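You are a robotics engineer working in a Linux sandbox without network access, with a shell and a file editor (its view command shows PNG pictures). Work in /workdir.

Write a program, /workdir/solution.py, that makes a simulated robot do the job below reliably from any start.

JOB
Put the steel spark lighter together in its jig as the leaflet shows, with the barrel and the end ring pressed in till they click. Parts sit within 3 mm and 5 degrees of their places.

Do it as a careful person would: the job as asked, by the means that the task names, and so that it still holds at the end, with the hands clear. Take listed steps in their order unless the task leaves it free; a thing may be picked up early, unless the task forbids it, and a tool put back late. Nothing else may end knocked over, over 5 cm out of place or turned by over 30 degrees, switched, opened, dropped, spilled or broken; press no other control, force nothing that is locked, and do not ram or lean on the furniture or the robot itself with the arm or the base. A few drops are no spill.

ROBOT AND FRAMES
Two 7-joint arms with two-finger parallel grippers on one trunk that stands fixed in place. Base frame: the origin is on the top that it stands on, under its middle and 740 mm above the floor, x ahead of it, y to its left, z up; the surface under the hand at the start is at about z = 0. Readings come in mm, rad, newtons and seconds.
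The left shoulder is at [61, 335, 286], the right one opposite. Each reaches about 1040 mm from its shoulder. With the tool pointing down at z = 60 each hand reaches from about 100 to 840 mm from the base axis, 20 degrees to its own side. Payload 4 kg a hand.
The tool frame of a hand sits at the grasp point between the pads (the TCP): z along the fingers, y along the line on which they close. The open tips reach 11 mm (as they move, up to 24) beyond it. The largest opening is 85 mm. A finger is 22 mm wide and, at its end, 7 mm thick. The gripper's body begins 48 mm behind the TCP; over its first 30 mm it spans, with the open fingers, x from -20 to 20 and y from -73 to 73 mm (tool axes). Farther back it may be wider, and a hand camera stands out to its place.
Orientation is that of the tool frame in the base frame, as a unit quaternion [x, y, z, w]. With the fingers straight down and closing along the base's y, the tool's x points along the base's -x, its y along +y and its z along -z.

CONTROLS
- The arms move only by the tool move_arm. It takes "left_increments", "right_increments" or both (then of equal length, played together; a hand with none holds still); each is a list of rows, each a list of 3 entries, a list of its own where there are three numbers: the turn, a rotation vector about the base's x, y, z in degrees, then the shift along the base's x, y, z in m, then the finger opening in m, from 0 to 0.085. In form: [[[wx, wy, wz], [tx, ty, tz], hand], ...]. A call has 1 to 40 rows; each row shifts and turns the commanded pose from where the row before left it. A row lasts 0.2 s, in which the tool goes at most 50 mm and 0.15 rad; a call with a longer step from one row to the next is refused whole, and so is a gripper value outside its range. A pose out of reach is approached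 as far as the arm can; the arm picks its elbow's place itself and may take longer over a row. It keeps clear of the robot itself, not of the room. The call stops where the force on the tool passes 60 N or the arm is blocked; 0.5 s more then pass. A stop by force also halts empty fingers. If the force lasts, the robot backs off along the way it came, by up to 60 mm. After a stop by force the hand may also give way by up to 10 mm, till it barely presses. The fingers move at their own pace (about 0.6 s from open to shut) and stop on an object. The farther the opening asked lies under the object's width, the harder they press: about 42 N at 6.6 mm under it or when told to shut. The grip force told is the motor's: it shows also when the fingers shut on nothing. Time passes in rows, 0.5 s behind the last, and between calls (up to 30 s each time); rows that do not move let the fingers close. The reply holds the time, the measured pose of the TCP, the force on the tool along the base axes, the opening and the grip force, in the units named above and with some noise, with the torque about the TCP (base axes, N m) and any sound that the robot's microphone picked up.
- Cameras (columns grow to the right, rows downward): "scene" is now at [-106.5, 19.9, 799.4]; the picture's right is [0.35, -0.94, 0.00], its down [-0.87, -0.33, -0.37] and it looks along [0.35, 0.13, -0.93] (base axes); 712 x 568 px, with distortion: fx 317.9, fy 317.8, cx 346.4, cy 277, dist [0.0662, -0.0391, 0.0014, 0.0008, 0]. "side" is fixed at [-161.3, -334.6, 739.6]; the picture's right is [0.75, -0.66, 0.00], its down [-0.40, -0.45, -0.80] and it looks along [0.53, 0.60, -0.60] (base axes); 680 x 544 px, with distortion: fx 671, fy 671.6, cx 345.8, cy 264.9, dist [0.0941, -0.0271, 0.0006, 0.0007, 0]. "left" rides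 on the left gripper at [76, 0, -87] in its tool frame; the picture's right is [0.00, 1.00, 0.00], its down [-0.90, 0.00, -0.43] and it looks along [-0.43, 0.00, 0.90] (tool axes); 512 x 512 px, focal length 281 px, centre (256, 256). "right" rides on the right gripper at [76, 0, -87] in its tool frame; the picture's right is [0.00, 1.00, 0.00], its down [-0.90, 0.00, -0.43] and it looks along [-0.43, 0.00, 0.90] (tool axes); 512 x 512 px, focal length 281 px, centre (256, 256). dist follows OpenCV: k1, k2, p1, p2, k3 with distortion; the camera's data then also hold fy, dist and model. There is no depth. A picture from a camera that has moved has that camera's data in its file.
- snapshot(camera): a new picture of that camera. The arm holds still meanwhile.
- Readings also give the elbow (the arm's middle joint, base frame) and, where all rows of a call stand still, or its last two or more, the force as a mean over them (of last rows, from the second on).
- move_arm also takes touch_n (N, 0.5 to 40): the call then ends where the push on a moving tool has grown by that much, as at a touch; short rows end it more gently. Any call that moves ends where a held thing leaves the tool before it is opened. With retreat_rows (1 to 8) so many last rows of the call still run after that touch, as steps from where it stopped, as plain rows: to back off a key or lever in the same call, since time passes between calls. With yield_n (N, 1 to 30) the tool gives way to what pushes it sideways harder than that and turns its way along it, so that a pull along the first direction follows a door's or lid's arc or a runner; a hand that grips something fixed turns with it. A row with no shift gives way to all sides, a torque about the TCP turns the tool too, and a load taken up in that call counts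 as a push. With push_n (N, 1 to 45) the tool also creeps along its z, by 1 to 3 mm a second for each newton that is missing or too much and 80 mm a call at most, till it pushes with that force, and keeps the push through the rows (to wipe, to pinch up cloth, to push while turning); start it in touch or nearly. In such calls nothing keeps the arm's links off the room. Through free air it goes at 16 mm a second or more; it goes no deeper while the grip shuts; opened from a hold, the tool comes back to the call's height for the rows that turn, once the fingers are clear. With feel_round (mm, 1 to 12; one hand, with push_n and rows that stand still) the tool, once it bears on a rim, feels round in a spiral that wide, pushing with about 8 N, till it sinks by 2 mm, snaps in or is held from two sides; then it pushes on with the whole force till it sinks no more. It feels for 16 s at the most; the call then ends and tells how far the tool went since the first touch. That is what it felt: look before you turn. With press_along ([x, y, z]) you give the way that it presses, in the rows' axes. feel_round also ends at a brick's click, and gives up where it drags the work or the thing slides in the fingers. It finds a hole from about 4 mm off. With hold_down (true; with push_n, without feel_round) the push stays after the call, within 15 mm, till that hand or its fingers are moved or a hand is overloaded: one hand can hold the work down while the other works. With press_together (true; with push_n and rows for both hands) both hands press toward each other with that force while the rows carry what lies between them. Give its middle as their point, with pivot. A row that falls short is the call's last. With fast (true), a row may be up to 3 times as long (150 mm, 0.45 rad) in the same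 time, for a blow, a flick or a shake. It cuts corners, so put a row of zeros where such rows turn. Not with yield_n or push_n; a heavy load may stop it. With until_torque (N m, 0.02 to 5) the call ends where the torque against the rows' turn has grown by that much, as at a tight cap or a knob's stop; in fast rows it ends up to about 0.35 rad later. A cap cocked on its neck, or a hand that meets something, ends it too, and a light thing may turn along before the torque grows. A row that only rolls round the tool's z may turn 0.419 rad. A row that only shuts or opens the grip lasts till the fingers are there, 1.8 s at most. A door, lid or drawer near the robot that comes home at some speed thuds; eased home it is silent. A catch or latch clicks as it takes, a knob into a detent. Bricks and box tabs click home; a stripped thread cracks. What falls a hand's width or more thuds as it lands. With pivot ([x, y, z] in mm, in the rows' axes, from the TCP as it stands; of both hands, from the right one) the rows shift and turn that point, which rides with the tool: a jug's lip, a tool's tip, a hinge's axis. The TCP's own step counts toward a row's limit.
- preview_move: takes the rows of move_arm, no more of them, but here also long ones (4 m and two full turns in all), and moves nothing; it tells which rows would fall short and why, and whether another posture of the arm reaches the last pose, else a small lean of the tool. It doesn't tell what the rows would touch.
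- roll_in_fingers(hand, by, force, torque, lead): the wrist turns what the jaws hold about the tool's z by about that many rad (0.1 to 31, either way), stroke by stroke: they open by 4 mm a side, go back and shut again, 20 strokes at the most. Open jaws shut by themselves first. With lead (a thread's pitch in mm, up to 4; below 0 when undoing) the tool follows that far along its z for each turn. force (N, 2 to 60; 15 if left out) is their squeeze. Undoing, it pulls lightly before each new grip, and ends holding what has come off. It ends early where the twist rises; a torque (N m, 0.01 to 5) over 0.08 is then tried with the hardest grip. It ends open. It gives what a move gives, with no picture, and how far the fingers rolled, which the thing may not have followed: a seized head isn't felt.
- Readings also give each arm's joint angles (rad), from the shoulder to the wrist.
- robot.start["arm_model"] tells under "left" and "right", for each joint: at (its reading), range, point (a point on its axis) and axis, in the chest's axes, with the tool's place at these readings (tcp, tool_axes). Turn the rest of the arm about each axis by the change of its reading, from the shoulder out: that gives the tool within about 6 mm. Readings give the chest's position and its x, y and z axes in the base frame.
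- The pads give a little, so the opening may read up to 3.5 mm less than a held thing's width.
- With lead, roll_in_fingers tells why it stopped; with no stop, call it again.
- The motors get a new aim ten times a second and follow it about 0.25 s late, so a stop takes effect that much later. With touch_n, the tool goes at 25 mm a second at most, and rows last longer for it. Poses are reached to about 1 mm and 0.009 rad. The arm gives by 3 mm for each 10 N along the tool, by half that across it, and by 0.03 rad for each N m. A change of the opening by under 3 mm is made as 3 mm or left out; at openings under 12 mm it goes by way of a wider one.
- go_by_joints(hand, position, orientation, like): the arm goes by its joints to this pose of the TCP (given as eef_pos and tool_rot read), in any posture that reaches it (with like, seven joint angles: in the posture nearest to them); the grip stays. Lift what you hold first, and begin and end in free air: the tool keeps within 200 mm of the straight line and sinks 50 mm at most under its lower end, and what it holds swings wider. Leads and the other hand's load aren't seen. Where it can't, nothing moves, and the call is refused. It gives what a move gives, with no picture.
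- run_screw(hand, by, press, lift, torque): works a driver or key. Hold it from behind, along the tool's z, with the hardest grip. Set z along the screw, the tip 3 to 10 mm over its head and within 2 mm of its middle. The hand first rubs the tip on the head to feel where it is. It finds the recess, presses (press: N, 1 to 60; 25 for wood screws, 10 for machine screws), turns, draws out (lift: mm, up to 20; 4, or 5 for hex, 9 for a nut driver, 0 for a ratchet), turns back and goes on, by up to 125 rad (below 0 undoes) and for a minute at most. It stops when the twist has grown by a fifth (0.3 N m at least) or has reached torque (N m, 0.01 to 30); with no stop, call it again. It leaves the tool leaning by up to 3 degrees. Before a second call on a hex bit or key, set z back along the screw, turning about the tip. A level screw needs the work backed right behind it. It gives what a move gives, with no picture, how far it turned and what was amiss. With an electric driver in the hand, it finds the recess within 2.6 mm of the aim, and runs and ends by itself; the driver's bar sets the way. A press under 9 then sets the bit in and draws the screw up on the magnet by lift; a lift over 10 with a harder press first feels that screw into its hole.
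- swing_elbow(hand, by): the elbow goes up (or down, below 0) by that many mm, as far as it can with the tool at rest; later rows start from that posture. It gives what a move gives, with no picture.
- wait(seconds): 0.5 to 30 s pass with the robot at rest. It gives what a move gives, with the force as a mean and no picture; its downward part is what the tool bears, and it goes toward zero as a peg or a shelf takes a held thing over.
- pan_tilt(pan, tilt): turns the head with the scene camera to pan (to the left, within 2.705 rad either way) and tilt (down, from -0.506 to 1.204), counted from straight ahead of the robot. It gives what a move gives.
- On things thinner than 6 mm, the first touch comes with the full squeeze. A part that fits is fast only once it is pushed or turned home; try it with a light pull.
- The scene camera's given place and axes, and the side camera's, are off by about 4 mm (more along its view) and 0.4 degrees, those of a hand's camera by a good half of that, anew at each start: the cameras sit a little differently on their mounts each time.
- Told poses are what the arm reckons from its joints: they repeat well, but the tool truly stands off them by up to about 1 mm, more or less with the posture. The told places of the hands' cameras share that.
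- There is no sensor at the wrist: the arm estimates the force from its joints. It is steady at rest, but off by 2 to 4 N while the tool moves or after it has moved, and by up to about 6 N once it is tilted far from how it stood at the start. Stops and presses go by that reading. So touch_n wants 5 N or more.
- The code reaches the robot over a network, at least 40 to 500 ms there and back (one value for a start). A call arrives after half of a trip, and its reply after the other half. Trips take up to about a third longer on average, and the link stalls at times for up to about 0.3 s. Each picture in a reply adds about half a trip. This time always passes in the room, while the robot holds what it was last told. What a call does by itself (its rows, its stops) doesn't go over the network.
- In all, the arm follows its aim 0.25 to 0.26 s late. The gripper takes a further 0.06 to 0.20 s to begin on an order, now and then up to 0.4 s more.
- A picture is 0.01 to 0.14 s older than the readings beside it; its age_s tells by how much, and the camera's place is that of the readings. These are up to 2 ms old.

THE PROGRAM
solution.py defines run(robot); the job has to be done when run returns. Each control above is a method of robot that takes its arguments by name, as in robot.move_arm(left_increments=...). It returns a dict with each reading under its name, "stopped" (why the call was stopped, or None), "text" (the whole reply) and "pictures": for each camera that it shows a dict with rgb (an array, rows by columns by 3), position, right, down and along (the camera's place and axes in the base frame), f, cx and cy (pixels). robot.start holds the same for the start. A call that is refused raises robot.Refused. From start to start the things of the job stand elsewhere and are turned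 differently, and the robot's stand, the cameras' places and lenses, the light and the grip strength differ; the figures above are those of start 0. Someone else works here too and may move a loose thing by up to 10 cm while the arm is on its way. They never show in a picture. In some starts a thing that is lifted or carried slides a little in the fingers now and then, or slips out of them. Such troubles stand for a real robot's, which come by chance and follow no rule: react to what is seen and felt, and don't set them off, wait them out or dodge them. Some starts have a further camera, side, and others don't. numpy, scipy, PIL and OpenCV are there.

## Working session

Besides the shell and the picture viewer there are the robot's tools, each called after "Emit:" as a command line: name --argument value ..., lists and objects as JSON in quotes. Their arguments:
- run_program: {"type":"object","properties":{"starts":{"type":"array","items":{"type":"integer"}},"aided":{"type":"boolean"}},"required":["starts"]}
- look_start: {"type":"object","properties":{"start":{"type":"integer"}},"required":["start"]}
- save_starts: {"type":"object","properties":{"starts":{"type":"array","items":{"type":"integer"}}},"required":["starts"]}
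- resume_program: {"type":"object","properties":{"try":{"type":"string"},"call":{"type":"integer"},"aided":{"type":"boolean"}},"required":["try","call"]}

Start 0 reads:
clock: 0.0
left_eef_pos: [445.3, 440.3, 321.6]
left_tool_rot: [0.002, 1.0, -0.001, 0.0]
left_force: [0.0, 0.0, 0.0]
left_wrist_torque: [0.0, 0.0, 0.0]
left_finger_gap: 85.3
left_finger_force: 0.0
left_joint angles: [0.201, 0.243, 0.627, 1.571, -0.145, 1.375, -2.698]
left_elbow: [164.1, 316.0, 692.9]
right_eef_pos: [376.2, -4.8, 315.4]
right_tool_rot: [0.0, 1.0, 0.0, 0.0]
right_force: [0.0, 0.0, 0.0]
right_wrist_torque: [0.0, 0.0, 0.0]
right_finger_gap: 85.3
right_finger_force: 0.0
right_joint angles: [0.798, 0.349, 0.002, 1.401, -0.002, 1.391, 2.347]
right_elbow: [163.9, -231.1, 681.0]
chest position: [0.0, -0.2, 285.7]
chest axes: [[1.0, 0.0004, 0.0], [-0.0004, 1.0, 0.0], [0.0, 0.0, 1.0]]
head pan, tilt: [0.358, 1.19]
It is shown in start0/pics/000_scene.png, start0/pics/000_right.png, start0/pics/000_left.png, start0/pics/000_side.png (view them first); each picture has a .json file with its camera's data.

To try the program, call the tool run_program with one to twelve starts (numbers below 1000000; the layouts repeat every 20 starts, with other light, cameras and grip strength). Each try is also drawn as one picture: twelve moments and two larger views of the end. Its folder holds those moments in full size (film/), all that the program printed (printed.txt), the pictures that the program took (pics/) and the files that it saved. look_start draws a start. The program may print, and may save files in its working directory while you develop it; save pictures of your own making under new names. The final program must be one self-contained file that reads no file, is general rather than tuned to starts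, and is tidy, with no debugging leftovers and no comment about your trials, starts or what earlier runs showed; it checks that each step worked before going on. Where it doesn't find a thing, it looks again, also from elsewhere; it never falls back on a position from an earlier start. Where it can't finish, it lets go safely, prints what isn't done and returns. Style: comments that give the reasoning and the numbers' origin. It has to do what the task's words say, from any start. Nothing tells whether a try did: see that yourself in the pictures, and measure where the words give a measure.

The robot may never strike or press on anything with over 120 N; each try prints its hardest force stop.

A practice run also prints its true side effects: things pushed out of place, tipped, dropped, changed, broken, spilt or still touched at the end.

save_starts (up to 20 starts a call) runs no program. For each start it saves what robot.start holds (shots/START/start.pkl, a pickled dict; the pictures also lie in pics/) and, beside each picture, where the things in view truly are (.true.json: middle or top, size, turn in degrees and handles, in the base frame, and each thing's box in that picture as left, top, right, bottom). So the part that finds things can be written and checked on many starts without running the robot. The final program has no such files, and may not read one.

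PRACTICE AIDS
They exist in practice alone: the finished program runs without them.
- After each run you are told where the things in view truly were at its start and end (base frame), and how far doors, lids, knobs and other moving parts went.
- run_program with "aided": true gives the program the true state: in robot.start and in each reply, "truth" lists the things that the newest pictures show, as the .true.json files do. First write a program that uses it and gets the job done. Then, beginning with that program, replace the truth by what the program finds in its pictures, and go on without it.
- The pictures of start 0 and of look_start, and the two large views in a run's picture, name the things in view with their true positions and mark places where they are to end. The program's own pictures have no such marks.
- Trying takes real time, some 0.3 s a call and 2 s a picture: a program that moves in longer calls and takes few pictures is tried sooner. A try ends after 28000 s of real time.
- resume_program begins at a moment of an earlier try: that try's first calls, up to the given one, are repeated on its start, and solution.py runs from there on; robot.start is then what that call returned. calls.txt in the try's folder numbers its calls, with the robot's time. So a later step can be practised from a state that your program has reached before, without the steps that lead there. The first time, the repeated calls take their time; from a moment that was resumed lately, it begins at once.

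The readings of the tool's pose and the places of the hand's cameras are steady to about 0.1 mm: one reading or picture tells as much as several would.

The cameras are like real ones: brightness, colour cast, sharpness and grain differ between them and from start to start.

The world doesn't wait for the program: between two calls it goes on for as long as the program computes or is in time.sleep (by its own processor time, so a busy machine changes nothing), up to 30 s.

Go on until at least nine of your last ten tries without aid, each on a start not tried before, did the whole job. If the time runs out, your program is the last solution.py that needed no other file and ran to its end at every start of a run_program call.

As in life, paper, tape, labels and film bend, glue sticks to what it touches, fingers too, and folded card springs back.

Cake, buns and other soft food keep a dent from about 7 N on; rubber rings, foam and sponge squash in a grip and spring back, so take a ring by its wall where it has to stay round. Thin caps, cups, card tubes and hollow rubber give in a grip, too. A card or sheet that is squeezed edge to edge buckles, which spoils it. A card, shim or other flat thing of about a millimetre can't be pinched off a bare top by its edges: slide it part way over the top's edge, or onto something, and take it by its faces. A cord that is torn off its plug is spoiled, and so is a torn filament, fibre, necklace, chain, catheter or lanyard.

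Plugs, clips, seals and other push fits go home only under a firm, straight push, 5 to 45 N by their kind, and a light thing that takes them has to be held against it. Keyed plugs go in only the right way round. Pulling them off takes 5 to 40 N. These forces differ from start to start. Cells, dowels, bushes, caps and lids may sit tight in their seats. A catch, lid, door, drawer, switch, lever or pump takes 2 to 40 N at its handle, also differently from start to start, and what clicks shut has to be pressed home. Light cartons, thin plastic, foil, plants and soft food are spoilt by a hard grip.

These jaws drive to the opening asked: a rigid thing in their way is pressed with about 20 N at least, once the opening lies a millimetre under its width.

```bash
cd /workdir; ls -laR . | head -60; cat start0/pics/*.json | head -150
```

```text
.:
total 16
drwxr-xr-x  4 agent agent 4096 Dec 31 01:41 .
drwxr-xr-x 22 root  root  4096 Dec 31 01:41 ..
drwxr-xr-x  2 agent agent 4096 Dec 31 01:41 pics
drwxr-xr-x  3 agent agent 4096 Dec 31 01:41 start0

./pics:
total 8
drwxr-xr-x 2 agent agent 4096 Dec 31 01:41 .
drwxr-xr-x 4 agent agent 4096 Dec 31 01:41 ..

./start0:
total 12
drwxr-xr-x 3 agent agent 4096 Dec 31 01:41 .
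drwxr-xr-x 4 agent agent 4096 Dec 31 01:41 ..
drwxr-xr-x 2 agent agent 4096 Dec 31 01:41 pics

./start0/pics:
total 1820
drwxr-xr-x 2 agent agent   4096 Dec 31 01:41 .
drwxr-xr-x 3 agent agent   4096 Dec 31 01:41 ..
-rw-r--r-- 1 agent agent    194 Jan  1  1970 000_left.json
-rw-r--r-- 1 agent agent 348255 Jan  1  1970 000_left.png
-rw-r--r-- 1 agent agent    191 Jan  1  1970 000_right.json
-rw-r--r-- 1 agent agent 325646 Jan  1  1970 000_right.png
-rw-r--r-- 1 agent agent    271 Jan  1  1970 000_scene.json
-rw-r--r-- 1 agent agent 564098 Jan  1  1970 000_scene.png
-rw-r--r-- 1 agent agent    272 Jan  1  1970 000_side.json
-rw-r--r-- 1 agent agent 592709 Jan  1  1970 000_side.png
{"position": [369.6, 440.4, 408.5], "right": [0.0045, 1.0, -0.0017], "down": [0.9028, -0.0033, 0.4302], "along": [0.4301, -0.0035, -0.9028], "f": 281.4, "cx": 256.0, "cy": 256.0, "age_s": 0.074}{"position": [301.0, -4.5, 402.6], "right": [0.0003, 1.0, 0.0004], "down": [0.9027, -0.0004, 0.4303], "along": [0.4303, 0.0002, -0.9027], "f": 281.4, "cx": 256.0, "cy": 256.0, "age_s": 0.098}{"position": [-106.5, 19.9, 799.4], "right": [0.3503, -0.9366, 0.0], "down": [-0.8698, -0.3253, -0.3711], "along": [0.3476, 0.13, -0.9286], "f": 317.9, "cx": 346.4, "cy": 277.0, "fy": 317.8, "dist": [0.0662, -0.0391, 0.0014, 0.0008, 0], "model": "radial", "age_s": 0.099}{"position": [-161.3, -334.6, 739.6], "right": [0.753, -0.658, 0.0], "down": [-0.396, -0.4532, -0.7987], "along": [0.5255, 0.6014, -0.6018], "f": 671.0, "cx": 345.8, "cy": 264.9, "fy": 671.6, "dist": [0.0941, -0.0271, 0.0006, 0.0007, 0], "model": "radial", "age_s": 0.075}
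```

View /workdir/start0/pics/000_scene.png

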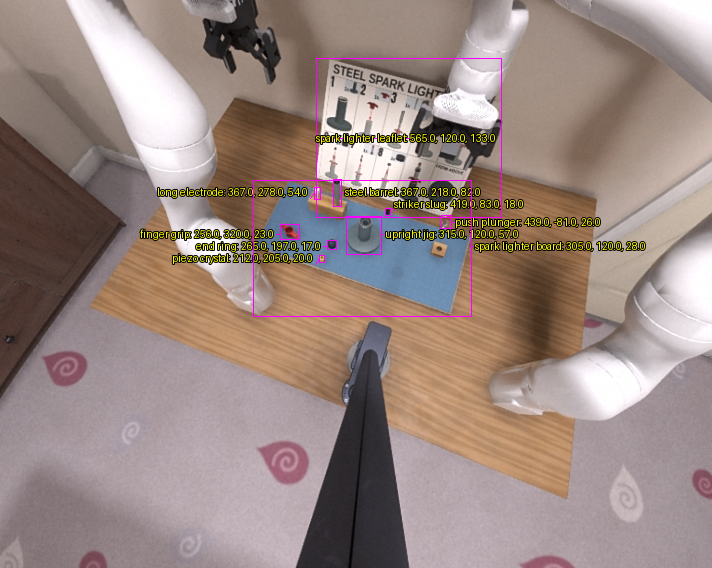

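View /workdir/start0/pics/000_right.png

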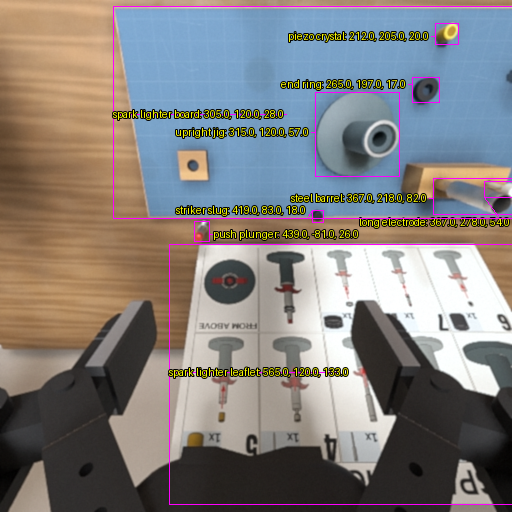

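View /workdir/start0/pics/000_left.png

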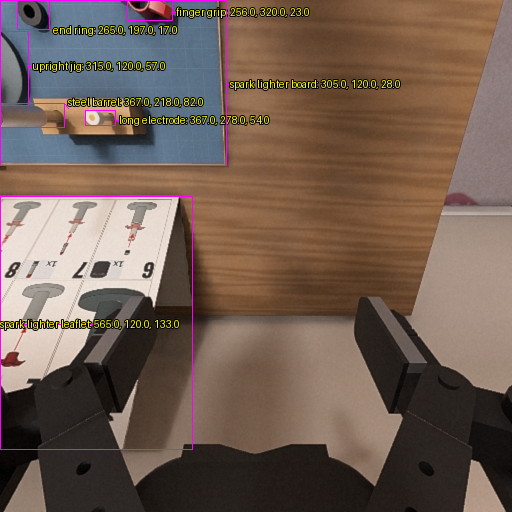

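View /workdir/start0/pics/000_side.png

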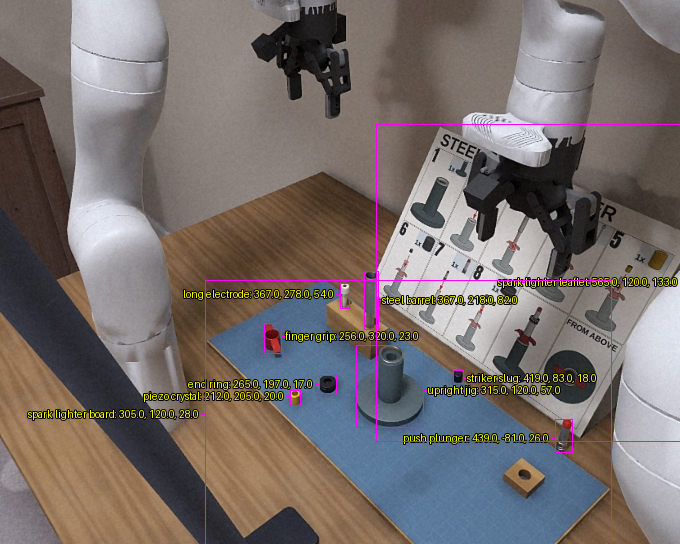

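Emit:
save_starts --starts '[0,1,2,3,4,5,6,7,8,9,10,11,12,13,14,15,16,17,18,19]'

```text
shots/0: start.pkl, pics/000_scene.true.json, pics/000_right.true.json, pics/000_left.true.json, pics/000_side.true.json
shots/1: start.pkl, pics/000_scene.true.json, pics/000_right.true.json, pics/000_left.true.json, pics/000_side.true.json
shots/2: start.pkl, pics/000_scene.true.json, pics/000_right.true.json, pics/000_left.true.json, pics/000_side.true.json
shots/3: start.pkl, pics/000_scene.true.json, pics/000_right.true.json, pics/000_left.true.json, pics/000_side.true.json
shots/4: start.pkl, pics/000_scene.true.json, pics/000_right.true.json, pics/000_left.true.json, pics/000_side.true.json
shots/5: start.pkl, pics/000_scene.true.json, pics/000_right.true.json, pics/000_left.true.json, pics/000_side.true.json
shots/6: start.pkl, pics/000_scene.true.json, pics/000_right.true.json, pics/000_left.true.json, pics/000_side.true.json
shots/7: start.pkl, pics/000_scene.true.json, pics/000_right.true.json, pics/000_left.true.json, pics/000_side.true.json
shots/8: start.pkl, pics/000_scene.true.json, pics/000_right.true.json, pics/000_left.true.json, pics/000_side.true.json
shots/9: start.pkl, pics/000_scene.true.json, pics/000_right.true.json, pics/000_left.true.json, pics/000_side.true.json
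shots/10: start.pkl, pics/000_scene.true.json, pics/000_right.true.json, pics/000_left.true.json, pics/000_side.true.json
shots/11: start.pkl, pics/000_scene.true.json, pics/000_right.true.json, pics/000_left.true.json, pics/000_side.true.json
shots/12: start.pkl, pics/000_scene.true.json, pics/000_right.true.json, pics/000_left.true.json, pics/000_side.true.json
shots/13: start.pkl, pics/000_scene.true.json, pics/000_right.true.json, pics/000_left.true.json, pics/000_side.true.json
shots/14: start.pkl, pics/000_scene.true.json, pics/000_right.true.json, pics/000_left.true.json, pics/000_side.true.json
shots/15: start.pkl, pics/000_scene.true.json, pics/000_right.true.json, pics/000_left.true.json, pics/000_side.true.json
shots/16: start.pkl, pics/000_scene.true.json, pics/000_right.true.json, pics/000_left.true.json, pics/000_side.true.json
shots/17: start.pkl, pics/000_scene.true.json, pics/000_right.true.json, pics/000_left.true.json, pics/000_side.true.json
shots/18: start.pkl, pics/000_scene.true.json, pics/000_right.true.json, pics/000_left.true.json, pics/000_side.true.json
shots/19: start.pkl, pics/000_scene.true.json, pics/000_right.true.json, pics/000_left.true.json, pics/000_side.true.json
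```

```bash
cd /workdir; nproc; free -g; python3 -c "import cv2, scipy, numpy; print(cv2.__version__, scipy.__version__, numpy.__version__)"; pip list 2>/dev/null | head -80
```

```text
2
               total        used        free      shared  buff/cache   available
Mem:               3           0           3           0           0           3
Swap:              0           0           0
4.12.0 1.16.1 2.3.5
```

```bash
cd /workdir; ls shots/0 shots/0/pics; cat shots/0/pics/000_scene.true.json; echo; python3 -c "
import pickle
s=pickle.load(open('shots/0/start.pkl','rb'))
for k,v in s.items():
    if k=='pictures':
        for c,p in v.items(): print(c,{a:(b if a!='rgb' else b.shape) for a,b in p.items()})
    else: print(k,':',v)
"
```

```text
shots/0:
pics
start.pkl

shots/0/pics:
000_left.json
000_left.png
000_left.true.json
000_right.json
000_right.png
000_right.true.json
000_scene.json
000_scene.png
000_scene.true.json
000_side.json
000_side.png
000_side.true.json
{"time_s": 0.0, "things": [{"name": "finger grip", "centre": [256.0, 320.0, 23.0], "size": [65.0, 24.0, 24.0], "yaw": 69.0, "tilt": 0, "foot_top_z": [11.0, 35.0], "box": [280, 224, 299, 239]}, {"name": "long electrode", "centre": [367.0, 278.0, 54.0], "size": [14.0, 14.0, 86.0], "yaw": -90.0, "tilt": 1, "foot_top_z": [11.0, 97.0], "box": [314, 187, 320, 199]}, {"name": "piezo crystal", "centre": [212.0, 205.0, 20.0], "size": [14.0, 14.0, 18.0], "yaw": -91.0, "tilt": 0, "foot_top_z": [11.0, 29.0], "box": [319, 255, 324, 262]}, {"name": "striker slug", "centre": [419.0, 83.0, 18.0], "size": [14.0, 14.0, 14.0], "yaw": 100.0, "tilt": 0, "foot_top_z": [11.0, 25.0], "box": [385, 208, 390, 215]}, {"name": "push plunger", "centre": [439.0, -81.0, 26.0], "size": [14.0, 14.0, 53.0], "yaw": 89.0, "tilt": 0, "foot_top_z":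 [0.0, 53.0], "box": [441, 215, 451, 228]}, {"name": "steel barrel", "centre": [367.0, 218.0, 82.0], "size": [19.0, 19.0, 142.0], "yaw": -90.0, "tilt": 0, "foot_top_z": [11.0, 153.0], "box": [333, 179, 341, 206]}, {"name": "end ring", "centre": [265.0, 197.0, 17.0], "size": [25.0, 25.0, 12.0], "yaw": -124.0, "tilt": 0, "foot_top_z": [11.0, 23.0], "box": [327, 240, 336, 249]}, {"name": "upright jig", "centre": [315.0, 120.0, 57.0], "size": [96.0, 96.0, 92.0], "yaw": -90.0, "tilt": 0, "foot_top_z": [11.0, 103.0], "box": [346, 216, 381, 254]}, {"name": "spark lighter leaflet", "centre": [565.0, 120.0, 133.0], "size": [420.0, 193.0, 265.0], "yaw": -90.0, "tilt": 0, "foot_top_z": [0.0, 265.0], "box": [316, 58, 501, 217]}, {"name": "spark lighter board", "centre": [305.0, 120.0, 28.0], "size": [560.0, 240.0, 56.0], "yaw": -90.0, "tilt": 0, "foot_top_z": [0.0, 56.0], "box": [253, 180, 471, 316]}]}
stopped : None
text : clock: 0.0
left_eef_pos: [445.3, 440.3, 321.6]
left_tool_rot: [0.002, 1.0, -0.001, 0.0]
left_force: [0.0, 0.0, 0.0]
left_wrist_torque: [0.0, 0.0, 0.0]
left_finger_gap: 85.3
left_finger_force: 0.0
left_joint angles: [0.201, 0.243, 0.627, 1.571, -0.145, 1.375, -2.698]
left_elbow: [164.1, 316.0, 692.9]
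right_eef_pos: [376.2, -4.8, 315.4]
right_tool_rot: [0.0, 1.0, 0.0, 0.0]
right_force: [0.0, 0.0, 0.0]
right_wrist_torque: [0.0, 0.0, 0.0]
right_finger_gap: 85.3
right_finger_force: 0.0
right_joint angles: [0.798, 0.349, 0.002, 1.401, -0.002, 1.391, 2.347]
right_elbow: [163.9, -231.1, 681.0]
chest position: [0.0, -0.2, 285.7]
chest axes: [[1.0, 0.0004, 0.0], [-0.0004, 1.0, 0.0], [0.0, 0.0, 1.0]]
head pan, tilt: [0.358, 1.19]
clock : 0.0
left_eef_pos : [445.3, 440.3, 321.6]
left_tool_rot : [0.002, 1.0, -0.001, 0.0]
left_force : [0.0, 0.0, 0.0]
left_wrist_torque : [0.0, 0.0, 0.0]
left_finger_gap : 85.3
left_finger_force : 0.0
left_joint angles : [0.201, 0.243, 0.627, 1.571, -0.145, 1.375, -2.698]
left_elbow : [164.1, 316.0, 692.9]
right_eef_pos : [376.2, -4.8, 315.4]
right_tool_rot : [0.0, 1.0, 0.0, 0.0]
right_force : [0.0, 0.0, 0.0]
right_wrist_torque : [0.0, 0.0, 0.0]
right_finger_gap : 85.3
right_finger_force : 0.0
right_joint angles : [0.798, 0.349, 0.002, 1.401, -0.002, 1.391, 2.347]
right_elbow : [163.9, -231.1, 681.0]
chest position : [0.0, -0.2, 285.7]
chest axes : [[1.0, 0.0004, 0.0], [-0.0004, 1.0, 0.0], [0.0, 0.0, 1.0]]
head pan, tilt : [0.358, 1.19]
scene {'position': array([-106.5,   19.9,  799.4]), 'right': array([ 0.3503, -0.9366,  0.    ]), 'down': array([-0.8698, -0.3253, -0.3711]), 'along': array([ 0.3476,  0.13  , -0.9286]), 'f': 317.9, 'cx': 346.4, 'cy': 277.0, 'fy': 317.8, 'dist': array([ 0.0662, -0.0391,  0.0014,  0.0008,  0.    ]), 'model': 'radial', 'age_s': 0.099, 'rgb': (568, 712, 3)}
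right {'position': array([301. ,  -4.5, 402.6]), 'right': array([3.e-04, 1.e+00, 4.e-04]), 'down': array([ 9.027e-01, -4.000e-04,  4.303e-01]), 'along': array([ 4.303e-01,  2.000e-04, -9.027e-01]), 'f': 281.4, 'cx': 256.0, 'cy': 256.0, 'age_s': 0.098, 'rgb': (512, 512, 3)}
left {'position': array([369.6, 440.4, 408.5]), 'right': array([ 0.0045,  1.    , -0.0017]), 'down': array([ 0.9028, -0.0033,  0.4302]), 'along': array([ 0.4301, -0.0035, -0.9028]), 'f': 281.4, 'cx': 256.0, 'cy': 256.0, 'age_s': 0.074, 'rgb': (512, 512, 3)}
side {'position': array([-161.3, -334.6,  739.6]), 'right': array([ 0.753, -0.658,  0.   ]), 'down': array([-0.396 , -0.4532, -0.7987]), 'along': array([ 0.5255,  0.6014, -0.6018]), 'f': 671.0, 'cx': 345.8, 'cy': 264.9, 'fy': 671.6, 'dist': array([ 0.0941, -0.0271,  0.0006,  0.0007,  0.    ]), 'model': 'radial', 'age_s': 0.075, 'rgb': (544, 680, 3)}
arm_model : {'left': {'at': [0.20036, 0.24312, 0.62588, 1.57045, -0.14521, 1.37602, -2.69758], 'range': [[-3.05433, 3.05433], [-2.19911, 2.19911], [-3.05433, 3.05433], [0.03491, 2.53073], [-3.05433, 3.05433], [-2.04204, 2.04204], [-3.05433, 3.05433]], 'point': [[60.0, 330.0, -128.3], [61.1, 335.3, 0.0], [112.0, 331.4, 204.2], [164.1, 315.6, 407.5], [351.6, 396.8, 366.1], [445.7, 440.9, 345.4], [445.7, 440.5, 178.0]], 'axis': [[0.0, 0.0, -1.0], [0.199, 0.98, 0.0], [0.2359, -0.0479, 0.9706], [-0.396, 0.9074, 0.141], [0.8875, 0.4176, -0.1947], [-0.4259, 0.9048, -0.0009], [-0.0007, -0.0013, -1.0]], 'slides': [False, False, False, False, False, False, False], 'tcp': [445.6, 440.4, 35.9], 'tool_axes': [[-1.0, 0.0041, 0.0007], [0.0041, 1.0, -0.0013], [-0.0007, -0.0013, -1.0]]}, 'right': {'at': [0.79692, 0.34907, 0.00244, 1.40185, -0.00175, 1.3905, 2.34694], 'range': [[-3.05433, 3.05433], [-2.19911, 2.19911], [-3.05433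, 3.05433], [0.03491, 2.53073], [-3.05433, 3.05433], [-2.04204, 2.04204], [-3.05433, 3.05433]], 'point': [[60.0, -330.0, -128.3], [63.8, -333.8, 0.0], [118.7, -286.8, 197.7], [164.4, -230.8, 395.4], [303.5, -80.0, 358.1], [376.4, -5.6, 339.1], [376.2, -5.3, 171.7]], 'axis': [[0.0, 0.0, 1.0], [-0.7153, 0.6989, 0.0], [-0.239, -0.2446, -0.9397], [-0.7136, 0.7005, -0.0008], [-0.6893, -0.702, 0.179], [-0.7134, 0.7007, 0.0009], [0.0005, -0.0008, 1.0]], 'slides': [False, False, False, False, False, False, False], 'tcp': [376.2, -5.2, 29.6], 'tool_axes': [[-1.0, 0.0002, 0.0005], [0.0002, 1.0, 0.0008], [-0.0005, 0.0008, -1.0]]}}
```

```bash
cd /workdir; python3 -c "
import json,pickle,glob
for i in range(20):
    s=pickle.load(open(f'shots/{i}/start.pkl','rb'))
    print('==',i,list(s['pictures']),s['left_eef_pos'],s['right_eef_pos'],s.get('head pan, tilt'),s.get('chest position'))
    t=json.load(open(f'shots/{i}/pics/000_scene.true.json'))
    t=t if isinstance(t,list) else t.get('things',t)
    for o in t: print('   ',{k:v for k,v in o.items() if k!='box'})
" | cut -c1-200 | head -90
```

```text
== 0 ['scene', 'right', 'left', 'side'] [445.3, 440.3, 321.6] [376.2, -4.8, 315.4] [0.358, 1.19] [0.0, -0.2, 285.7]
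    {'name': 'finger grip', 'centre': [256.0, 320.0, 23.0], 'size': [65.0, 24.0, 24.0], 'yaw': 69.0, 'tilt': 0, 'foot_top_z': [11.0, 35.0]}
    {'name': 'long electrode', 'centre': [367.0, 278.0, 54.0], 'size': [14.0, 14.0, 86.0], 'yaw': -90.0, 'tilt': 1, 'foot_top_z': [11.0, 97.0]}
    {'name': 'piezo crystal', 'centre': [212.0, 205.0, 20.0], 'size': [14.0, 14.0, 18.0], 'yaw': -91.0, 'tilt': 0, 'foot_top_z': [11.0, 29.0]}
    {'name': 'striker slug', 'centre': [419.0, 83.0, 18.0], 'size': [14.0, 14.0, 14.0], 'yaw': 100.0, 'tilt': 0, 'foot_top_z': [11.0, 25.0]}
    {'name': 'push plunger', 'centre': [439.0, -81.0, 26.0], 'size': [14.0, 14.0, 53.0], 'yaw': 89.0, 'tilt': 0, 'foot_top_z': [0.0, 53.0]}
    {'name': 'steel barrel', 'centre': [367.0, 218.0, 82.0], 'size': [19.0, 19.0, 142.0], 'yaw': -90.0, 'tilt': 0, 'foot_top_z': [11.0, 153.0]}
    {'name': 'end ring', 'centre': [265.0, 197.0, 17.0], 'size': [25.0, 25.0, 12.0], 'yaw': -124.0, 'tilt': 0, 'foot_top_z': [11.0, 23.0]}
    {'name': 'upright jig', 'centre': [315.0, 120.0, 57.0], 'size': [96.0, 96.0, 92.0], 'yaw': -90.0, 'tilt': 0, 'foot_top_z': [11.0, 103.0]}
    {'name': 'spark lighter leaflet', 'centre': [565.0, 120.0, 133.0], 'size': [420.0, 193.0, 265.0], 'yaw': -90.0, 'tilt': 0, 'foot_top_z': [0.0, 265.0]}
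    {'name': 'spark lighter board', 'centre': [305.0, 120.0, 28.0], 'size': [560.0, 240.0, 56.0], 'yaw': -90.0, 'tilt': 0, 'foot_top_z': [0.0, 56.0]}
== 1 ['scene', 'right', 'left', 'side'] [433.6, 153.6, 316.4] [425.0, -176.5, 351.1] [0.166, 1.075] [-0.1, -0.1, 285.6]
    {'name': 'finger grip', 'centre': [208.0, 187.0, 12.0], 'size': [65.0, 24.0, 24.0], 'yaw': 90.0, 'tilt': 90, 'foot_top_z': [-6.0, 30.0]}
    {'name': 'long electrode', 'centre': [418.0, 178.0, 54.0], 'size': [14.0, 14.0, 86.0], 'yaw': -90.0, 'tilt': 1, 'foot_top_z': [11.0, 97.0]}
    {'name': 'piezo crystal', 'centre': [486.0, 68.0, 9.0], 'size': [14.0, 14.0, 18.0], 'yaw': -84.0, 'tilt': 0, 'foot_top_z': [0.0, 18.0]}
    {'name': 'striker slug', 'centre': [374.0, -244.0, 18.0], 'size': [14.0, 14.0, 14.0], 'yaw': 158.0, 'tilt': 0, 'foot_top_z': [11.0, 25.0]}
    {'name': 'push plunger', 'centre': [380.0, -54.0, 37.0], 'size': [14.0, 14.0, 53.0], 'yaw': 80.0, 'tilt': 0, 'foot_top_z': [11.0, 64.0]}
    {'name': 'steel barrel', 'centre': [417.0, 118.0, 82.0], 'size': [19.0, 19.0, 142.0], 'yaw': -90.0, 'tilt': 0, 'foot_top_z': [11.0, 153.0]}
    {'name': 'end ring', 'centre': [290.0, -167.0, 17.0], 'size': [25.0, 25.0, 12.0], 'yaw': 57.0, 'tilt': 0, 'foot_top_z': [11.0, 23.0]}
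    {'name': 'spark lighter leaflet', 'centre': [617.0, 28.0, 133.0], 'size': [420.0, 193.0, 265.0], 'yaw': -89.0, 'tilt': 0, 'foot_top_z': [0.0, 265.0]}
    {'name': 'upright jig', 'centre': [365.0, 20.0, 57.0], 'size': [96.0, 96.0, 92.0], 'yaw': -90.0, 'tilt': 0, 'foot_top_z': [11.0, 103.0]}
    {'name': 'spark lighter board', 'centre': [355.0, 20.0, 28.0], 'size': [560.0, 240.0, 56.0], 'yaw': -90.0, 'tilt': 0, 'foot_top_z': [0.0, 56.0]}
== 2 ['scene', 'right', 'left', 'side'] [490.7, 390.2, 304.6] [451.7, -86.7, 287.2] [0.019, 1.105] [-0.1, 0.1, 285.7]
    {'name': 'finger grip', 'centre': [218.0, 72.0, 23.0], 'size': [65.0, 24.0, 24.0], 'yaw': -31.0, 'tilt': 0, 'foot_top_z': [11.0, 35.0]}
    {'name': 'long electrode', 'centre': [367.0, 278.0, 54.0], 'size': [14.0, 14.0, 86.0], 'yaw': -90.0, 'tilt': 1, 'foot_top_z': [11.0, 97.0]}
    {'name': 'piezo crystal', 'centre': [243.0, -33.0, 20.0], 'size': [14.0, 14.0, 18.0], 'yaw': 150.0, 'tilt': 0, 'foot_top_z': [11.0, 29.0]}
    {'name': 'striker slug', 'centre': [436.0, 93.0, 7.0], 'size': [14.0, 14.0, 14.0], 'yaw': -175.0, 'tilt': 0, 'foot_top_z': [0.0, 14.0]}
    {'name': 'push plunger', 'centre': [421.0, 137.0, 37.0], 'size': [14.0, 14.0, 53.0], 'yaw': -18.0, 'tilt': 0, 'foot_top_z': [11.0, 64.0]}
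    {'name': 'steel barrel', 'centre': [367.0, 218.0, 82.0], 'size': [19.0, 19.0, 142.0], 'yaw': -90.0, 'tilt': 0, 'foot_top_z': [11.0, 153.0]}
    {'name': 'end ring', 'centre': [199.0, -38.0, 17.0], 'size': [25.0, 25.0, 12.0], 'yaw': -175.0, 'tilt': 0, 'foot_top_z': [11.0, 23.0]}
    {'name': 'spark lighter leaflet', 'centre': [569.0, 106.0, 133.0], 'size': [420.0, 193.0, 265.0], 'yaw': -91.0, 'tilt': 0, 'foot_top_z': [0.0, 265.0]}
    {'name': 'upright jig', 'centre': [315.0, 120.0, 57.0], 'size': [96.0, 96.0, 92.0], 'yaw': -90.0, 'tilt': 0, 'foot_top_z': [11.0, 103.0]}
    {'name': 'spark lighter board', 'centre': [305.0, 120.0, 28.0], 'size': [560.0, 240.0, 56.0], 'yaw': -90.0, 'tilt': 0, 'foot_top_z': [0.0, 56.0]}
== 3 ['scene', 'right', 'left', 'side'] [396.9, 232.4, 291.1] [446.9, -108.1, 266.7] [0.063, 1.094] [0.0, -0.1, 285.7]
    {'name': 'finger grip', 'centre': [494.0, 193.0, 12.0], 'size': [65.0, 24.0, 24.0], 'yaw': -90.0, 'tilt': 90, 'foot_top_z': [-6.0, 30.0]}
    {'name': 'long electrode', 'centre': [418.0, 178.0, 54.0], 'size': [14.0, 14.0, 86.0], 'yaw': -90.0, 'tilt': 1, 'foot_top_z': [11.0, 97.0]}
    {'name': 'piezo crystal', 'centre': [290.0, 9.0, 20.0], 'size': [14.0, 14.0, 18.0], 'yaw': -53.0, 'tilt': 0, 'foot_top_z': [11.0, 29.0]}
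    {'name': 'striker slug', 'centre': [343.0, -188.0, 18.0], 'size': [14.0, 14.0, 14.0], 'yaw': 151.0, 'tilt': 0, 'foot_top_z': [11.0, 25.0]}
    {'name': 'push plunger', 'centre': [439.0, -173.0, 37.0], 'size': [14.0, 14.0, 53.0], 'yaw': -172.0, 'tilt': 0, 'foot_top_z': [11.0, 64.0]}
    {'name': 'steel barrel', 'centre': [417.0, 118.0, 82.0], 'size': [19.0, 19.0, 142.0], 'yaw': -90.0, 'tilt': 0, 'foot_top_z': [11.0, 153.0]}
    {'name': 'end ring', 'centre': [367.0, 118.0, 17.0], 'size': [25.0, 25.0, 12.0], 'yaw': 92.0, 'tilt': 0, 'foot_top_z': [11.0, 23.0]}
    {'name': 'upright jig', 'centre': [365.0, 20.0, 57.0], 'size': [96.0, 96.0, 92.0], 'yaw': -90.0, 'tilt': 0, 'foot_top_z': [11.0, 103.0]}
    {'name': 'spark lighter leaflet', 'centre': [603.0, 50.0, 133.0], 'size': [420.0, 193.0, 265.0], 'yaw': -90.0, 'tilt': 0, 'foot_top_z': [0.0, 265.0]}
    {'name': 'spark lighter board', 'centre': [355.0, 20.0, 28.0], 'size': [560.0, 240.0, 56.0], 'yaw': -90.0, 'tilt': 0, 'foot_top_z': [0.0, 56.0]}
== 4 ['scene', 'right', 'left', 'side'] [537.7, 79.0, 352.9] [487.8, -441.9, 329.3] [-0.15, 1.073] [0.0, -0.0, 285.7]
    {'name': 'finger grip', 'centre': [376.0, 187.0, 23.0], 'size': [65.0, 24.0, 24.0], 'yaw': -42.0, 'tilt': 0, 'foot_top_z': [11.0, 35.0]}
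    {'name': 'long electrode', 'centre': [368.0, 128.0, 54.0], 'size': [14.0, 14.0, 86.0], 'yaw': -90.0, 'tilt': 1, 'foot_top_z': [11.0, 97.0]}
    {'name': 'piezo crystal', 'centre': [229.0, 20.0, 20.0], 'size': [14.0, 14.0, 18.0], 'yaw': -58.0, 'tilt': 0, 'foot_top_z': [11.0, 29.0]}
    {'name': 'striker slug', 'centre': [441.0, -114.0, 7.0], 'size': [14.0, 14.0, 14.0], 'yaw': 52.0, 'tilt': 0, 'foot_top_z': [0.0, 14.0]}
    {'name': 'push plunger', 'centre': [381.0, -274.0, 37.0], 'size': [14.0, 14.0, 53.0], 'yaw': 60.0, 'tilt': 0, 'foot_top_z': [11.0, 64.0]}
    {'name': 'steel barrel', 'centre': [367.0, 68.0, 82.0], 'size': [19.0, 19.0, 142.0], 'yaw': -90.0, 'tilt': 0, 'foot_top_z': [11.0, 153.0]}
    {'name': 'end ring', 'centre': [259.0, -288.0, 17.0], 'size': [25.0, 25.0, 12.0], 'yaw': -146.0, 'tilt': 0, 'foot_top_z': [11.0, 23.0]}
    {'name': 'spark lighter leaflet', 'centre': [567.0, -14.0, 133.0], 'size': [420.0, 193.0, 265.0], 'yaw': -90.0, 'tilt': 0, 'foot_top_z': [0.0, 265.0]}
    {'name': 'upright jig', 'centre': [315.0, -30.0, 57.0], 'size': [96.0, 96.0, 92.0], 'yaw': -90.0, 'tilt': 0, 'foot_top_z': [11.0, 103.0]}
    {'name': 'spark lighter board', 'centre': [305.0, -30.0, 28.0], 'size': [560.0, 240.0, 56.0], 'yaw': -90.0, 'tilt': 0, 'foot_top_z': [0.0, 56.0]}
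== 5 ['scene', 'right', 'left', 'side'] [435.4, 147.5, 298.5] [478.9, -256.8, 283.6] [0.113, 0.873] [-0.1, 0.2, 285.8]
    {'name': 'finger grip', 'centre': [239.0, 2.0, 23.0], 'size': [65.0, 24.0, 24.0], 'yaw': -89.0, 'tilt': 0, 'foot_top_z': [11.0, 35.0]}
    {'name': 'long electrode', 'centre': [368.0, 178.0, 54.0], 'size': [14.0, 14.0, 86.0], 'yaw': -90.0, 'tilt': 1, 'foot_top_z': [11.0, 97.0]}
    {'name': 'piezo crystal', 'centre': [212.0, -56.0, 20.0], 'size': [14.0, 14.0, 18.0], 'yaw': -30.0, 'tilt': 0, 'foot_top_z': [11.0, 29.0]}
    {'name': 'striker slug', 'centre': [436.0, -208.0, 7.0], 'size': [14.0, 14.0, 14.0], 'yaw': 137.0, 'tilt': 0, 'foot_top_z': [0.0, 14.0]}
    {'name': 'push plunger', 'centre': [302.0, -152.0, 37.0], 'size': [14.0, 14.0, 53.0], 'yaw': 121.0, 'tilt': 0, 'foot_top_z': [11.0, 64.0]}
    {'name': 'steel barrel', 'centre': [367.0, 118.0, 82.0], 'size': [19.0, 19.0, 142.0], 'yaw': -90.0, 'tilt': 0, 'foot_top_z': [11.0, 153.0]}
    {'name': 'end ring', 'centre': [212.0, 64.0, 17.0], 'size': [25.0, 25.0, 12.0], 'yaw': -114.0, 'tilt': 0, 'foot_top_z': [11.0, 23.0]}
    {'name': 'spark lighter leaflet', 'centre': [544.0, 38.0, 133.0], 'size': [420.0, 193.0, 265.0], 'yaw': -90.0, 'tilt': 0, 'foot_top_z': [0.0, 265.0]}
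    {'name': 'upright jig', 'centre': [315.0, 20.0, 57.0], 'size': [96.0, 96.0, 92.0], 'yaw': -90.0, 'tilt': 0, 'foot_top_z': [11.0, 103.0]}
    {'name': 'spark lighter board', 'centre': [305.0, 20.0, 28.0], 'size': [560.0, 240.0, 56.0], 'yaw': -90.0, 'tilt': 0, 'foot_top_z': [0.0, 56.0]}
== 6 ['scene', 'right', 'left', 'side'] [541.7, -42.7, 333.9] [377.1, -493.7, 308.4] [-0.216, 1.054] [0.1, -0.1, 285.9]
    {'name': 'finger grip', 'centre': [144.0, 125.0, 23.0], 'size': [65.0, 24.0, 24.0], 'yaw': -83.0, 'tilt': 0, 'foot_top_z': [11.0, 35.0]}
    {'name': 'long electrode', 'centre': [318.0, 78.0, 54.0], 'size': [14.0, 14.0, 86.0], 'yaw': -90.0, 'tilt': 1, 'foot_top_z': [11.0, 97.0]}
    {'name': 'piezo crystal', 'centre': [143.0, -203.0, 20.0], 'size': [14.0, 14.0, 18.0], 'yaw': 161.0, 'tilt': 0, 'foot_top_z': [11.0, 29.0]}
    {'name': 'striker slug', 'centre': [322.0, -355.0, 18.0], 'size': [14.0, 14.0, 14.0], 'yaw': -177.0, 'tilt': 0, 'foot_top_z': [11.0, 25.0]}
    {'name': 'push plunger', 'centre': [262.0, -375.0, 26.0], 'size': [14.0, 14.0, 53.0], 'yaw': -146.0, 'tilt': 0, 'foot_top_z': [0.0, 53.0]}
    {'name': 'steel barrel', 'centre': [317.0, 18.0, 82.0], 'size': [19.0, 19.0, 142.0], 'yaw': -90.0, 'tilt': 0, 'foot_top_z': [11.0, 153.0]}
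    {'name': 'end ring', 'centre': [163.0, -92.0, 17.0], 'size': [25.0, 25.0, 12.0], 'yaw': -14.0, 'tilt': 0, 'foot_top_z': [11.0, 23.0]}
    {'name': 'spark lighter leaflet', 'centre': [517.0, -150.0, 133.0], 'size': [420.0, 193.0, 265.0], 'yaw': -90.0, 'tilt': 0, 'foot_top_z': [0.0, 265.0]}
    {'name': 'upright jig', 'centre': [265.0, -80.0, 57.0], 'size': [96.0, 96.0, 92.0], 'yaw': -90.0, 'tilt': 0, 'foot_top_z': [11.0, 103.0]}
    {'name': 'spark lighter board', 'centre': [255.0, -80.0, 28.0], 'size': [560.0, 240.0, 56.0], 'yaw': -90.0, 'tilt': 0, 'foot_top_z': [0.0, 56.0]}
== 7 ['scene', 'right', 'left', 'side'] [491.0, 545.1, 293.9] [368.7, 74.3, 327.9] [0.394, 1.108] [0.1, -0.1, 285.8]
    {'name': 'finger grip', 'centre': [251.0, 335.0, 23.0], 'size': [65.0, 24.0, 24.0], 'yaw': -35.0, 'tilt': 0, 'foot_top_z': [11.0, 35.0]}
    {'name': 'long electrode', 'centre': [318.0, 278.0, 54.0], 'size': [14.0, 14.0, 86.0], 'yaw': -90.0, 'tilt': 1, 'foot_top_z': [11.0, 97.0]}
    {'name': 'piezo crystal', 'centre': [161.0, 47.0, 20.0], 'size': [14.0, 14.0, 18.0], 'yaw': -103.0, 'tilt': 0, 'foot_top_z': [11.0, 29.0]}
    {'name': 'striker slug', 'centre': [357.0, 9.0, 18.0], 'size': [14.0, 14.0, 14.0], 'yaw': -102.0, 'tilt': 0, 'foot_top_z': [11.0, 25.0]}
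    {'name': 'push plunger', 'centre': [402.0, 116.0, 15.0], 'size': [14.0, 14.0, 53.0], 'yaw': 85.0, 'tilt': 70, 'foot_top_z': [-2.0, 32.0]}
    {'name': 'steel barrel', 'centre': [317.0, 218.0, 82.0], 'size': [19.0, 19.0, 142.0], 'yaw': -90.0, 'tilt': 0, 'foot_top_z': [11.0, 153.0]}
    {'name': 'end ring', 'centre': [339.0, 158.0, 17.0], 'size': [25.0, 25.0, 12.0], 'yaw': 9.0, 'tilt': 0, 'foot_top_z': [11.0, 23.0]}
    {'name': 'spark lighter leaflet', 'centre': [516.0, 82.0, 133.0], 'size': [420.0, 193.0, 265.0], 'yaw': -89.0, 'tilt': 0, 'foot_top_z': [0.0, 265.0]}
    {'name': 'upright jig', 'centre': [265.0, 120.0, 57.0], 'size': [96.0, 96.0, 92.0], 'yaw': -90.0, 'tilt': 0, 'foot_top_z': [11.0, 103.0]}
    {'name': 'spark lighter board', 'centre': [255.0, 120.0, 28.0], 'size': [560.0, 240.0, 56.0], 'yaw': -90.0, 'tilt': 0, 'foot_top_z': [0.0, 56.0]}
== 8 ['scene', 'right', 'left', 'side'] [465.2, 420.2, 349.6] [373.6, -43.0, 311.6] [0.096, 1.052] [0.1, -0.1, 285.8]
    {'name': 'finger grip', 'centre': [222.0, 243.0, 12.0], 'size': [65.0, 24.0, 24.0], 'yaw': 136.0, 'tilt': 0, 'foot_top_z': [0.0, 24.0]}Exception ignored on flushing sys.stdout:
BrokenPipeError: [Errno 32] Broken pipe
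```

```bash
cd /workdir; cat > tab.py <<'E'
import json,pickle,glob,sys
import numpy as np
def truth(i):
    d={}
    for f in sorted(glob.glob(f'shots/{i}/pics/*.true.json')):
        for o in json.load(open(f))['things']: d[o['name']]=o
    return d
if __name__=='__main__':
  for i in map(int,sys.argv[1:]):
    s=pickle.load(open(f'shots/{i}/start.pkl','rb'))
    t=truth(i)
    j=np.array(t['upright jig']['centre'])
    print('==',i,'side' in s['pictures'],'jig',j,t['upright jig']['yaw'],'leaf',t['spark lighter leaflet']['centre'],t['spark lighter leaflet']['yaw'],'L',s['left_eef_pos'],'R',s['right_eef_pos'], [n for n in t if n not in ('finger grip','long electrode','piezo crystal','striker slug','push plunger','steel barrel','end ring','upright jig','spark lighter leaflet','spark lighter board')])
    out=''
    for n in ['finger grip','piezo crystal','striker slug','push plunger','end ring','long electrode','steel barrel']:
        if n not in t: out+=n+' none '; continue
        o=t[n];c=o['centre']
        out+=f" {n.split()[1][:5]}({c[0]-j[0]:.0f},{c[1]-j[1]:.0f},z{c[2]:.0f},y{o['yaw']:.0f},t{o['tilt']})"
    print(out)
E
python3 tab.py $(seq 0 19)
```

```text
== 0 True jig [315. 120.  57.] -90.0 leaf [565.0, 120.0, 133.0] -90.0 L [445.3, 440.3, 321.6] R [376.2, -4.8, 315.4] []
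 grip(-59,200,z23,y69,t0) cryst(-103,85,z20,y-91,t0) slug(104,-37,z18,y100,t0) plung(124,-201,z26,y89,t0) ring(-50,77,z17,y-124,t0) elect(52,158,z54,y-90,t1) barre(52,98,z82,y-90,t0)
== 1 True jig [365.  20.  57.] -90.0 leaf [617.0, 28.0, 133.0] -89.0 L [433.6, 153.6, 316.4] R [425.0, -176.5, 351.1] []
 grip(-157,167,z12,y90,t90) cryst(121,48,z9,y-84,t0) slug(9,-264,z18,y158,t0) plung(15,-74,z37,y80,t0) ring(-75,-187,z17,y57,t0) elect(53,158,z54,y-90,t1) barre(52,98,z82,y-90,t0)
== 2 True jig [315. 120.  57.] -90.0 leaf [569.0, 106.0, 133.0] -91.0 L [490.7, 390.2, 304.6] R [451.7, -86.7, 287.2] []
 grip(-97,-48,z23,y-31,t0) cryst(-72,-153,z20,y150,t0) slug(121,-27,z7,y-175,t0) plung(106,17,z37,y-18,t0) ring(-116,-158,z17,y-175,t0) elect(52,158,z54,y-90,t1) barre(52,98,z82,y-90,t0)
== 3 True jig [365.  20.  57.] -90.0 leaf [603.0, 50.0, 133.0] -90.0 L [396.9, 232.4, 291.1] R [446.9, -108.1, 266.7] []
 grip(129,173,z12,y-90,t90) cryst(-75,-11,z20,y-53,t0) slug(-22,-208,z18,y151,t0) plung(74,-193,z37,y-172,t0) ring(2,98,z17,y92,t0) elect(53,158,z54,y-90,t1) barre(52,98,z82,y-90,t0)
== 4 True jig [315. -30.  57.] -90.0 leaf [567.0, -14.0, 133.0] -90.0 L [537.7, 79.0, 352.9] R [487.8, -441.9, 329.3] []
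 grip(61,217,z23,y-42,t0) cryst(-86,50,z20,y-58,t0) slug(126,-84,z7,y52,t0) plung(66,-244,z37,y60,t0) ring(-56,-258,z17,y-146,t0) elect(53,158,z54,y-90,t1) barre(52,98,z82,y-90,t0)
== 5 True jig [315.  20.  57.] -90.0 leaf [544.0, 38.0, 133.0] -90.0 L [435.4, 147.5, 298.5] R [478.9, -256.8, 283.6] []
 grip(-76,-18,z23,y-89,t0) cryst(-103,-76,z20,y-30,t0) slug(121,-228,z7,y137,t0) plung(-13,-172,z37,y121,t0) ring(-103,44,z17,y-114,t0) elect(53,158,z54,y-90,t1) barre(52,98,z82,y-90,t0)
== 6 True jig [265. -80.  57.] -90.0 leaf [517.0, -150.0, 133.0] -90.0 L [541.7, -42.7, 333.9] R [377.1, -493.7, 308.4] []
 grip(-121,205,z23,y-83,t0) cryst(-122,-123,z20,y161,t0) slug(57,-275,z18,y-177,t0) plung(-3,-295,z26,y-146,t0) ring(-102,-12,z17,y-14,t0) elect(53,158,z54,y-90,t1) barre(52,98,z82,y-90,t0)
== 7 True jig [265. 120.  57.] -90.0 leaf [516.0, 82.0, 133.0] -89.0 L [491.0, 545.1, 293.9] R [368.7, 74.3, 327.9] []
 grip(-14,215,z23,y-35,t0) cryst(-104,-73,z20,y-103,t0) slug(92,-111,z18,y-102,t0) plung(137,-4,z15,y85,t70) ring(74,38,z17,y9,t0) elect(53,158,z54,y-90,t1) barre(52,98,z82,y-90,t0)
== 8 True jig [365. 120.  57.] -90.0 leaf [603.0, 57.0, 133.0] -93.0 L [465.2, 420.2, 349.6] R [373.6, -43.0, 311.6] []
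 grip(-143,123,z12,y136,t0) cryst(12,87,z20,y7,t0) slug(-21,-199,z18,y-7,t0) plung(51,-238,z37,y-46,t0) ring(-53,-151,z17,y-107,t0) elect(53,158,z54,y-90,t1) barre(52,98,z82,y-90,t0)
== 9 True jig [365. -30.  57.] -90.0 leaf [599.0, -34.0, 133.0] -87.0 L [436.1, 146.0, 312.2] R [486.1, -244.2, 296.2] []
 grip(-122,88,z23,y-127,t0) cryst(102,83,z20,y121,t0) slug(73,-71,z18,y96,t0) plung(90,-137,z37,y94,t0) ring(-110,-100,z17,y176,t0) elect(53,158,z54,y-90,t1) barre(52,98,z82,y-90,t0)
== 10 True jig [365. -80.  57.] -90.0 leaf [619.0, -96.0, 133.0] -90.0 L [540.2, 58.1, 355.0] R [468.0, -276.6, 281.9] []
 grip(-35,195,z23,y-5,t0) cryst(-63,76,z20,y-138,t0) slug(130,-219,z7,y-22,t0) plung(137,-135,z13,y-70,t76) ring(-139,-130,z12,y153,t36) elect(53,158,z54,y-90,t1) barre(52,98,z82,y-90,t0)
== 11 True jig [365.  20.  57.] -90.0 leaf [609.0, -14.0, 133.0] -90.0 L [437.7, 141.1, 343.1] R [484.3, -247.0, 330.4] []
 grip(-121,-196,z23,y-120,t0) cryst(-36,117,z20,y-168,t0) slug(66,-98,z18,y137,t0) plung(19,-179,z37,y140,t0) ring(-101,-36,z17,y32,t0) elect(53,158,z54,y-90,t1) barre(52,98,z82,y-90,t0)
== 12 True jig [365. -30.  57.] -90.0 leaf [622.0, -23.0, 133.0] -90.0 L [439.0, 136.1, 331.6] R [523.7, -377.4, 265.8] []
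 grip(-94,212,z23,y-104,t0) cryst(-100,135,z20,y-57,t0) slug(0,-161,z18,y-135,t0) plung(130,-201,z26,y160,t0) ring(-50,-290,z12,y124,t33) elect(53,158,z54,y-90,t1) barre(52,98,z82,y-90,t0)
== 13 True jig [315.  70.  57.] -90.0 leaf [565.0, 70.0, 133.0] -90.0 L [428.6, 166.4, 321.8] R [484.0, -247.1, 286.4] []
 grip(-41,81,z23,y165,t0) cryst(-115,-206,z20,y-116,t0) slug(140,-29,z7,y84,t180) plung(81,-228,z37,y-43,t0) ring(119,38,z12,y154,t36) elect(52,158,z54,y-90,t1) barre(52,98,z82,y-90,t0)
== 14 True jig [315. 120.  57.] -90.0 leaf [546.0, 143.0, 133.0] -91.0 L [405.1, 504.6, 298.2] R [375.1, 29.6, 352.8] []
 grip(-76,-132,z23,y96,t0) cryst(-113,139,z20,y155,t0) slug(-20,-256,z18,y-97,t0) plung(64,-78,z37,y161,t0) ring(-87,56,z17,y28,t0) elect(53,158,z54,y-90,t1) barre(52,98,z82,y-90,t0)
== 15 True jig [365. 120.  57.] -90.0 leaf [595.0, 134.0, 133.0] -90.0 L [462.6, 423.1, 293.3] R [374.4, -32.0, 289.9] []
 grip(-27,103,z23,y-130,t0) cryst(-117,-44,z20,y-178,t0) slug(90,-101,z18,y-136,t0) plung(-38,-75,z37,y-99,t0) ring(-138,-209,z12,y23,t37) elect(53,158,z54,y-90,t1) barre(52,98,z82,y-90,t0)
== 16 True jig [365.  70.  57.] -90.0 leaf [602.0, 90.0, 133.0] -93.0 L [548.7, 376.6, 245.8] R [372.2, -53.4, 304.4] []
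 grip(-112,150,z23,y12,t0) cryst(-31,157,z20,y52,t0) slug(92,-6,z18,y-84,t0) plung(72,-62,z37,y-19,t0) ring(-145,-223,z6,y-42,t0) elect(53,158,z54,y-90,t1) barre(52,98,z82,y-90,t0)
== 17 True jig [365.  70.  57.] -90.0 leaf [613.0, 71.0, 133.0] -90.0 L [418.8, 191.0, 266.4] R [432.8, -155.3, 362.1] []
 grip(97,29,z23,y15,t0) cryst(-72,1,z20,y85,t0) slug(-41,-115,z18,y157,t0) plung(83,-152,z37,y136,t0) ring(-86,-68,z17,y156,t0) elect(53,158,z54,y-90,t1) barre(52,98,z82,y-90,t0)
== 18 True jig [315. -30.  57.] -90.0 leaf [565.0, -30.0, 133.0] -90.0 L [368.4, 75.4, 325.1] R [447.3, -308.8, 299.2] []
 grip(96,248,z23,y20,t0) cryst(-67,-183,z20,y-21,t0) slug(131,-151,z7,y-43,t0) plung(70,-227,z37,y-152,t0) ring(-49,107,z17,y-20,t0) elect(53,158,z54,y-90,t1) barre(52,98,z82,y-90,t0)
== 19 True jig [365.  20.  57.] -90.0 leaf [610.0, 89.0, 133.0] -92.0 L [433.3, 153.1, 324.7] R [431.2, -160.0, 315.2] []
 grip(-89,35,z23,y106,t0) cryst(-55,-275,z20,y-139,t0) slug(-24,-143,z18,y99,t0) plung(9,-95,z37,y-84,t0) ring(-146,191,z6,y-124,t0) elect(53,158,z54,y-90,t1) barre(52,98,z82,y-90,t0)
```

```bash
cd /workdir; python3 -c "
import cv2,numpy as np
ims=[cv2.imread(f'shots/{i}/pics/000_side.png') for i in range(20)]
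print([i.shape for i in ims])
ims=[cv2.resize(i,(680,544)) for i in ims]
cv2.imwrite('m_side.png',np.vstack([np.hstack(ims[1:4]),np.hstack(ims[4:7])]))
cv2.imwrite('m_side2.png',np.vstack([np.hstack(ims[7:10]),np.hstack(ims[10:13])]))
"
```

```text
[(544, 680, 3), (544, 680, 3), (544, 680, 3), (544, 680, 3), (544, 680, 3), (544, 680, 3), (544, 680, 3), (544, 680, 3), (544, 680, 3), (544, 680, 3), (544, 680, 3), (544, 680, 3), (544, 680, 3), (544, 680, 3), (544, 680, 3), (544, 680, 3), (544, 680, 3), (544, 680, 3), (544, 680, 3), (544, 680, 3)]
```

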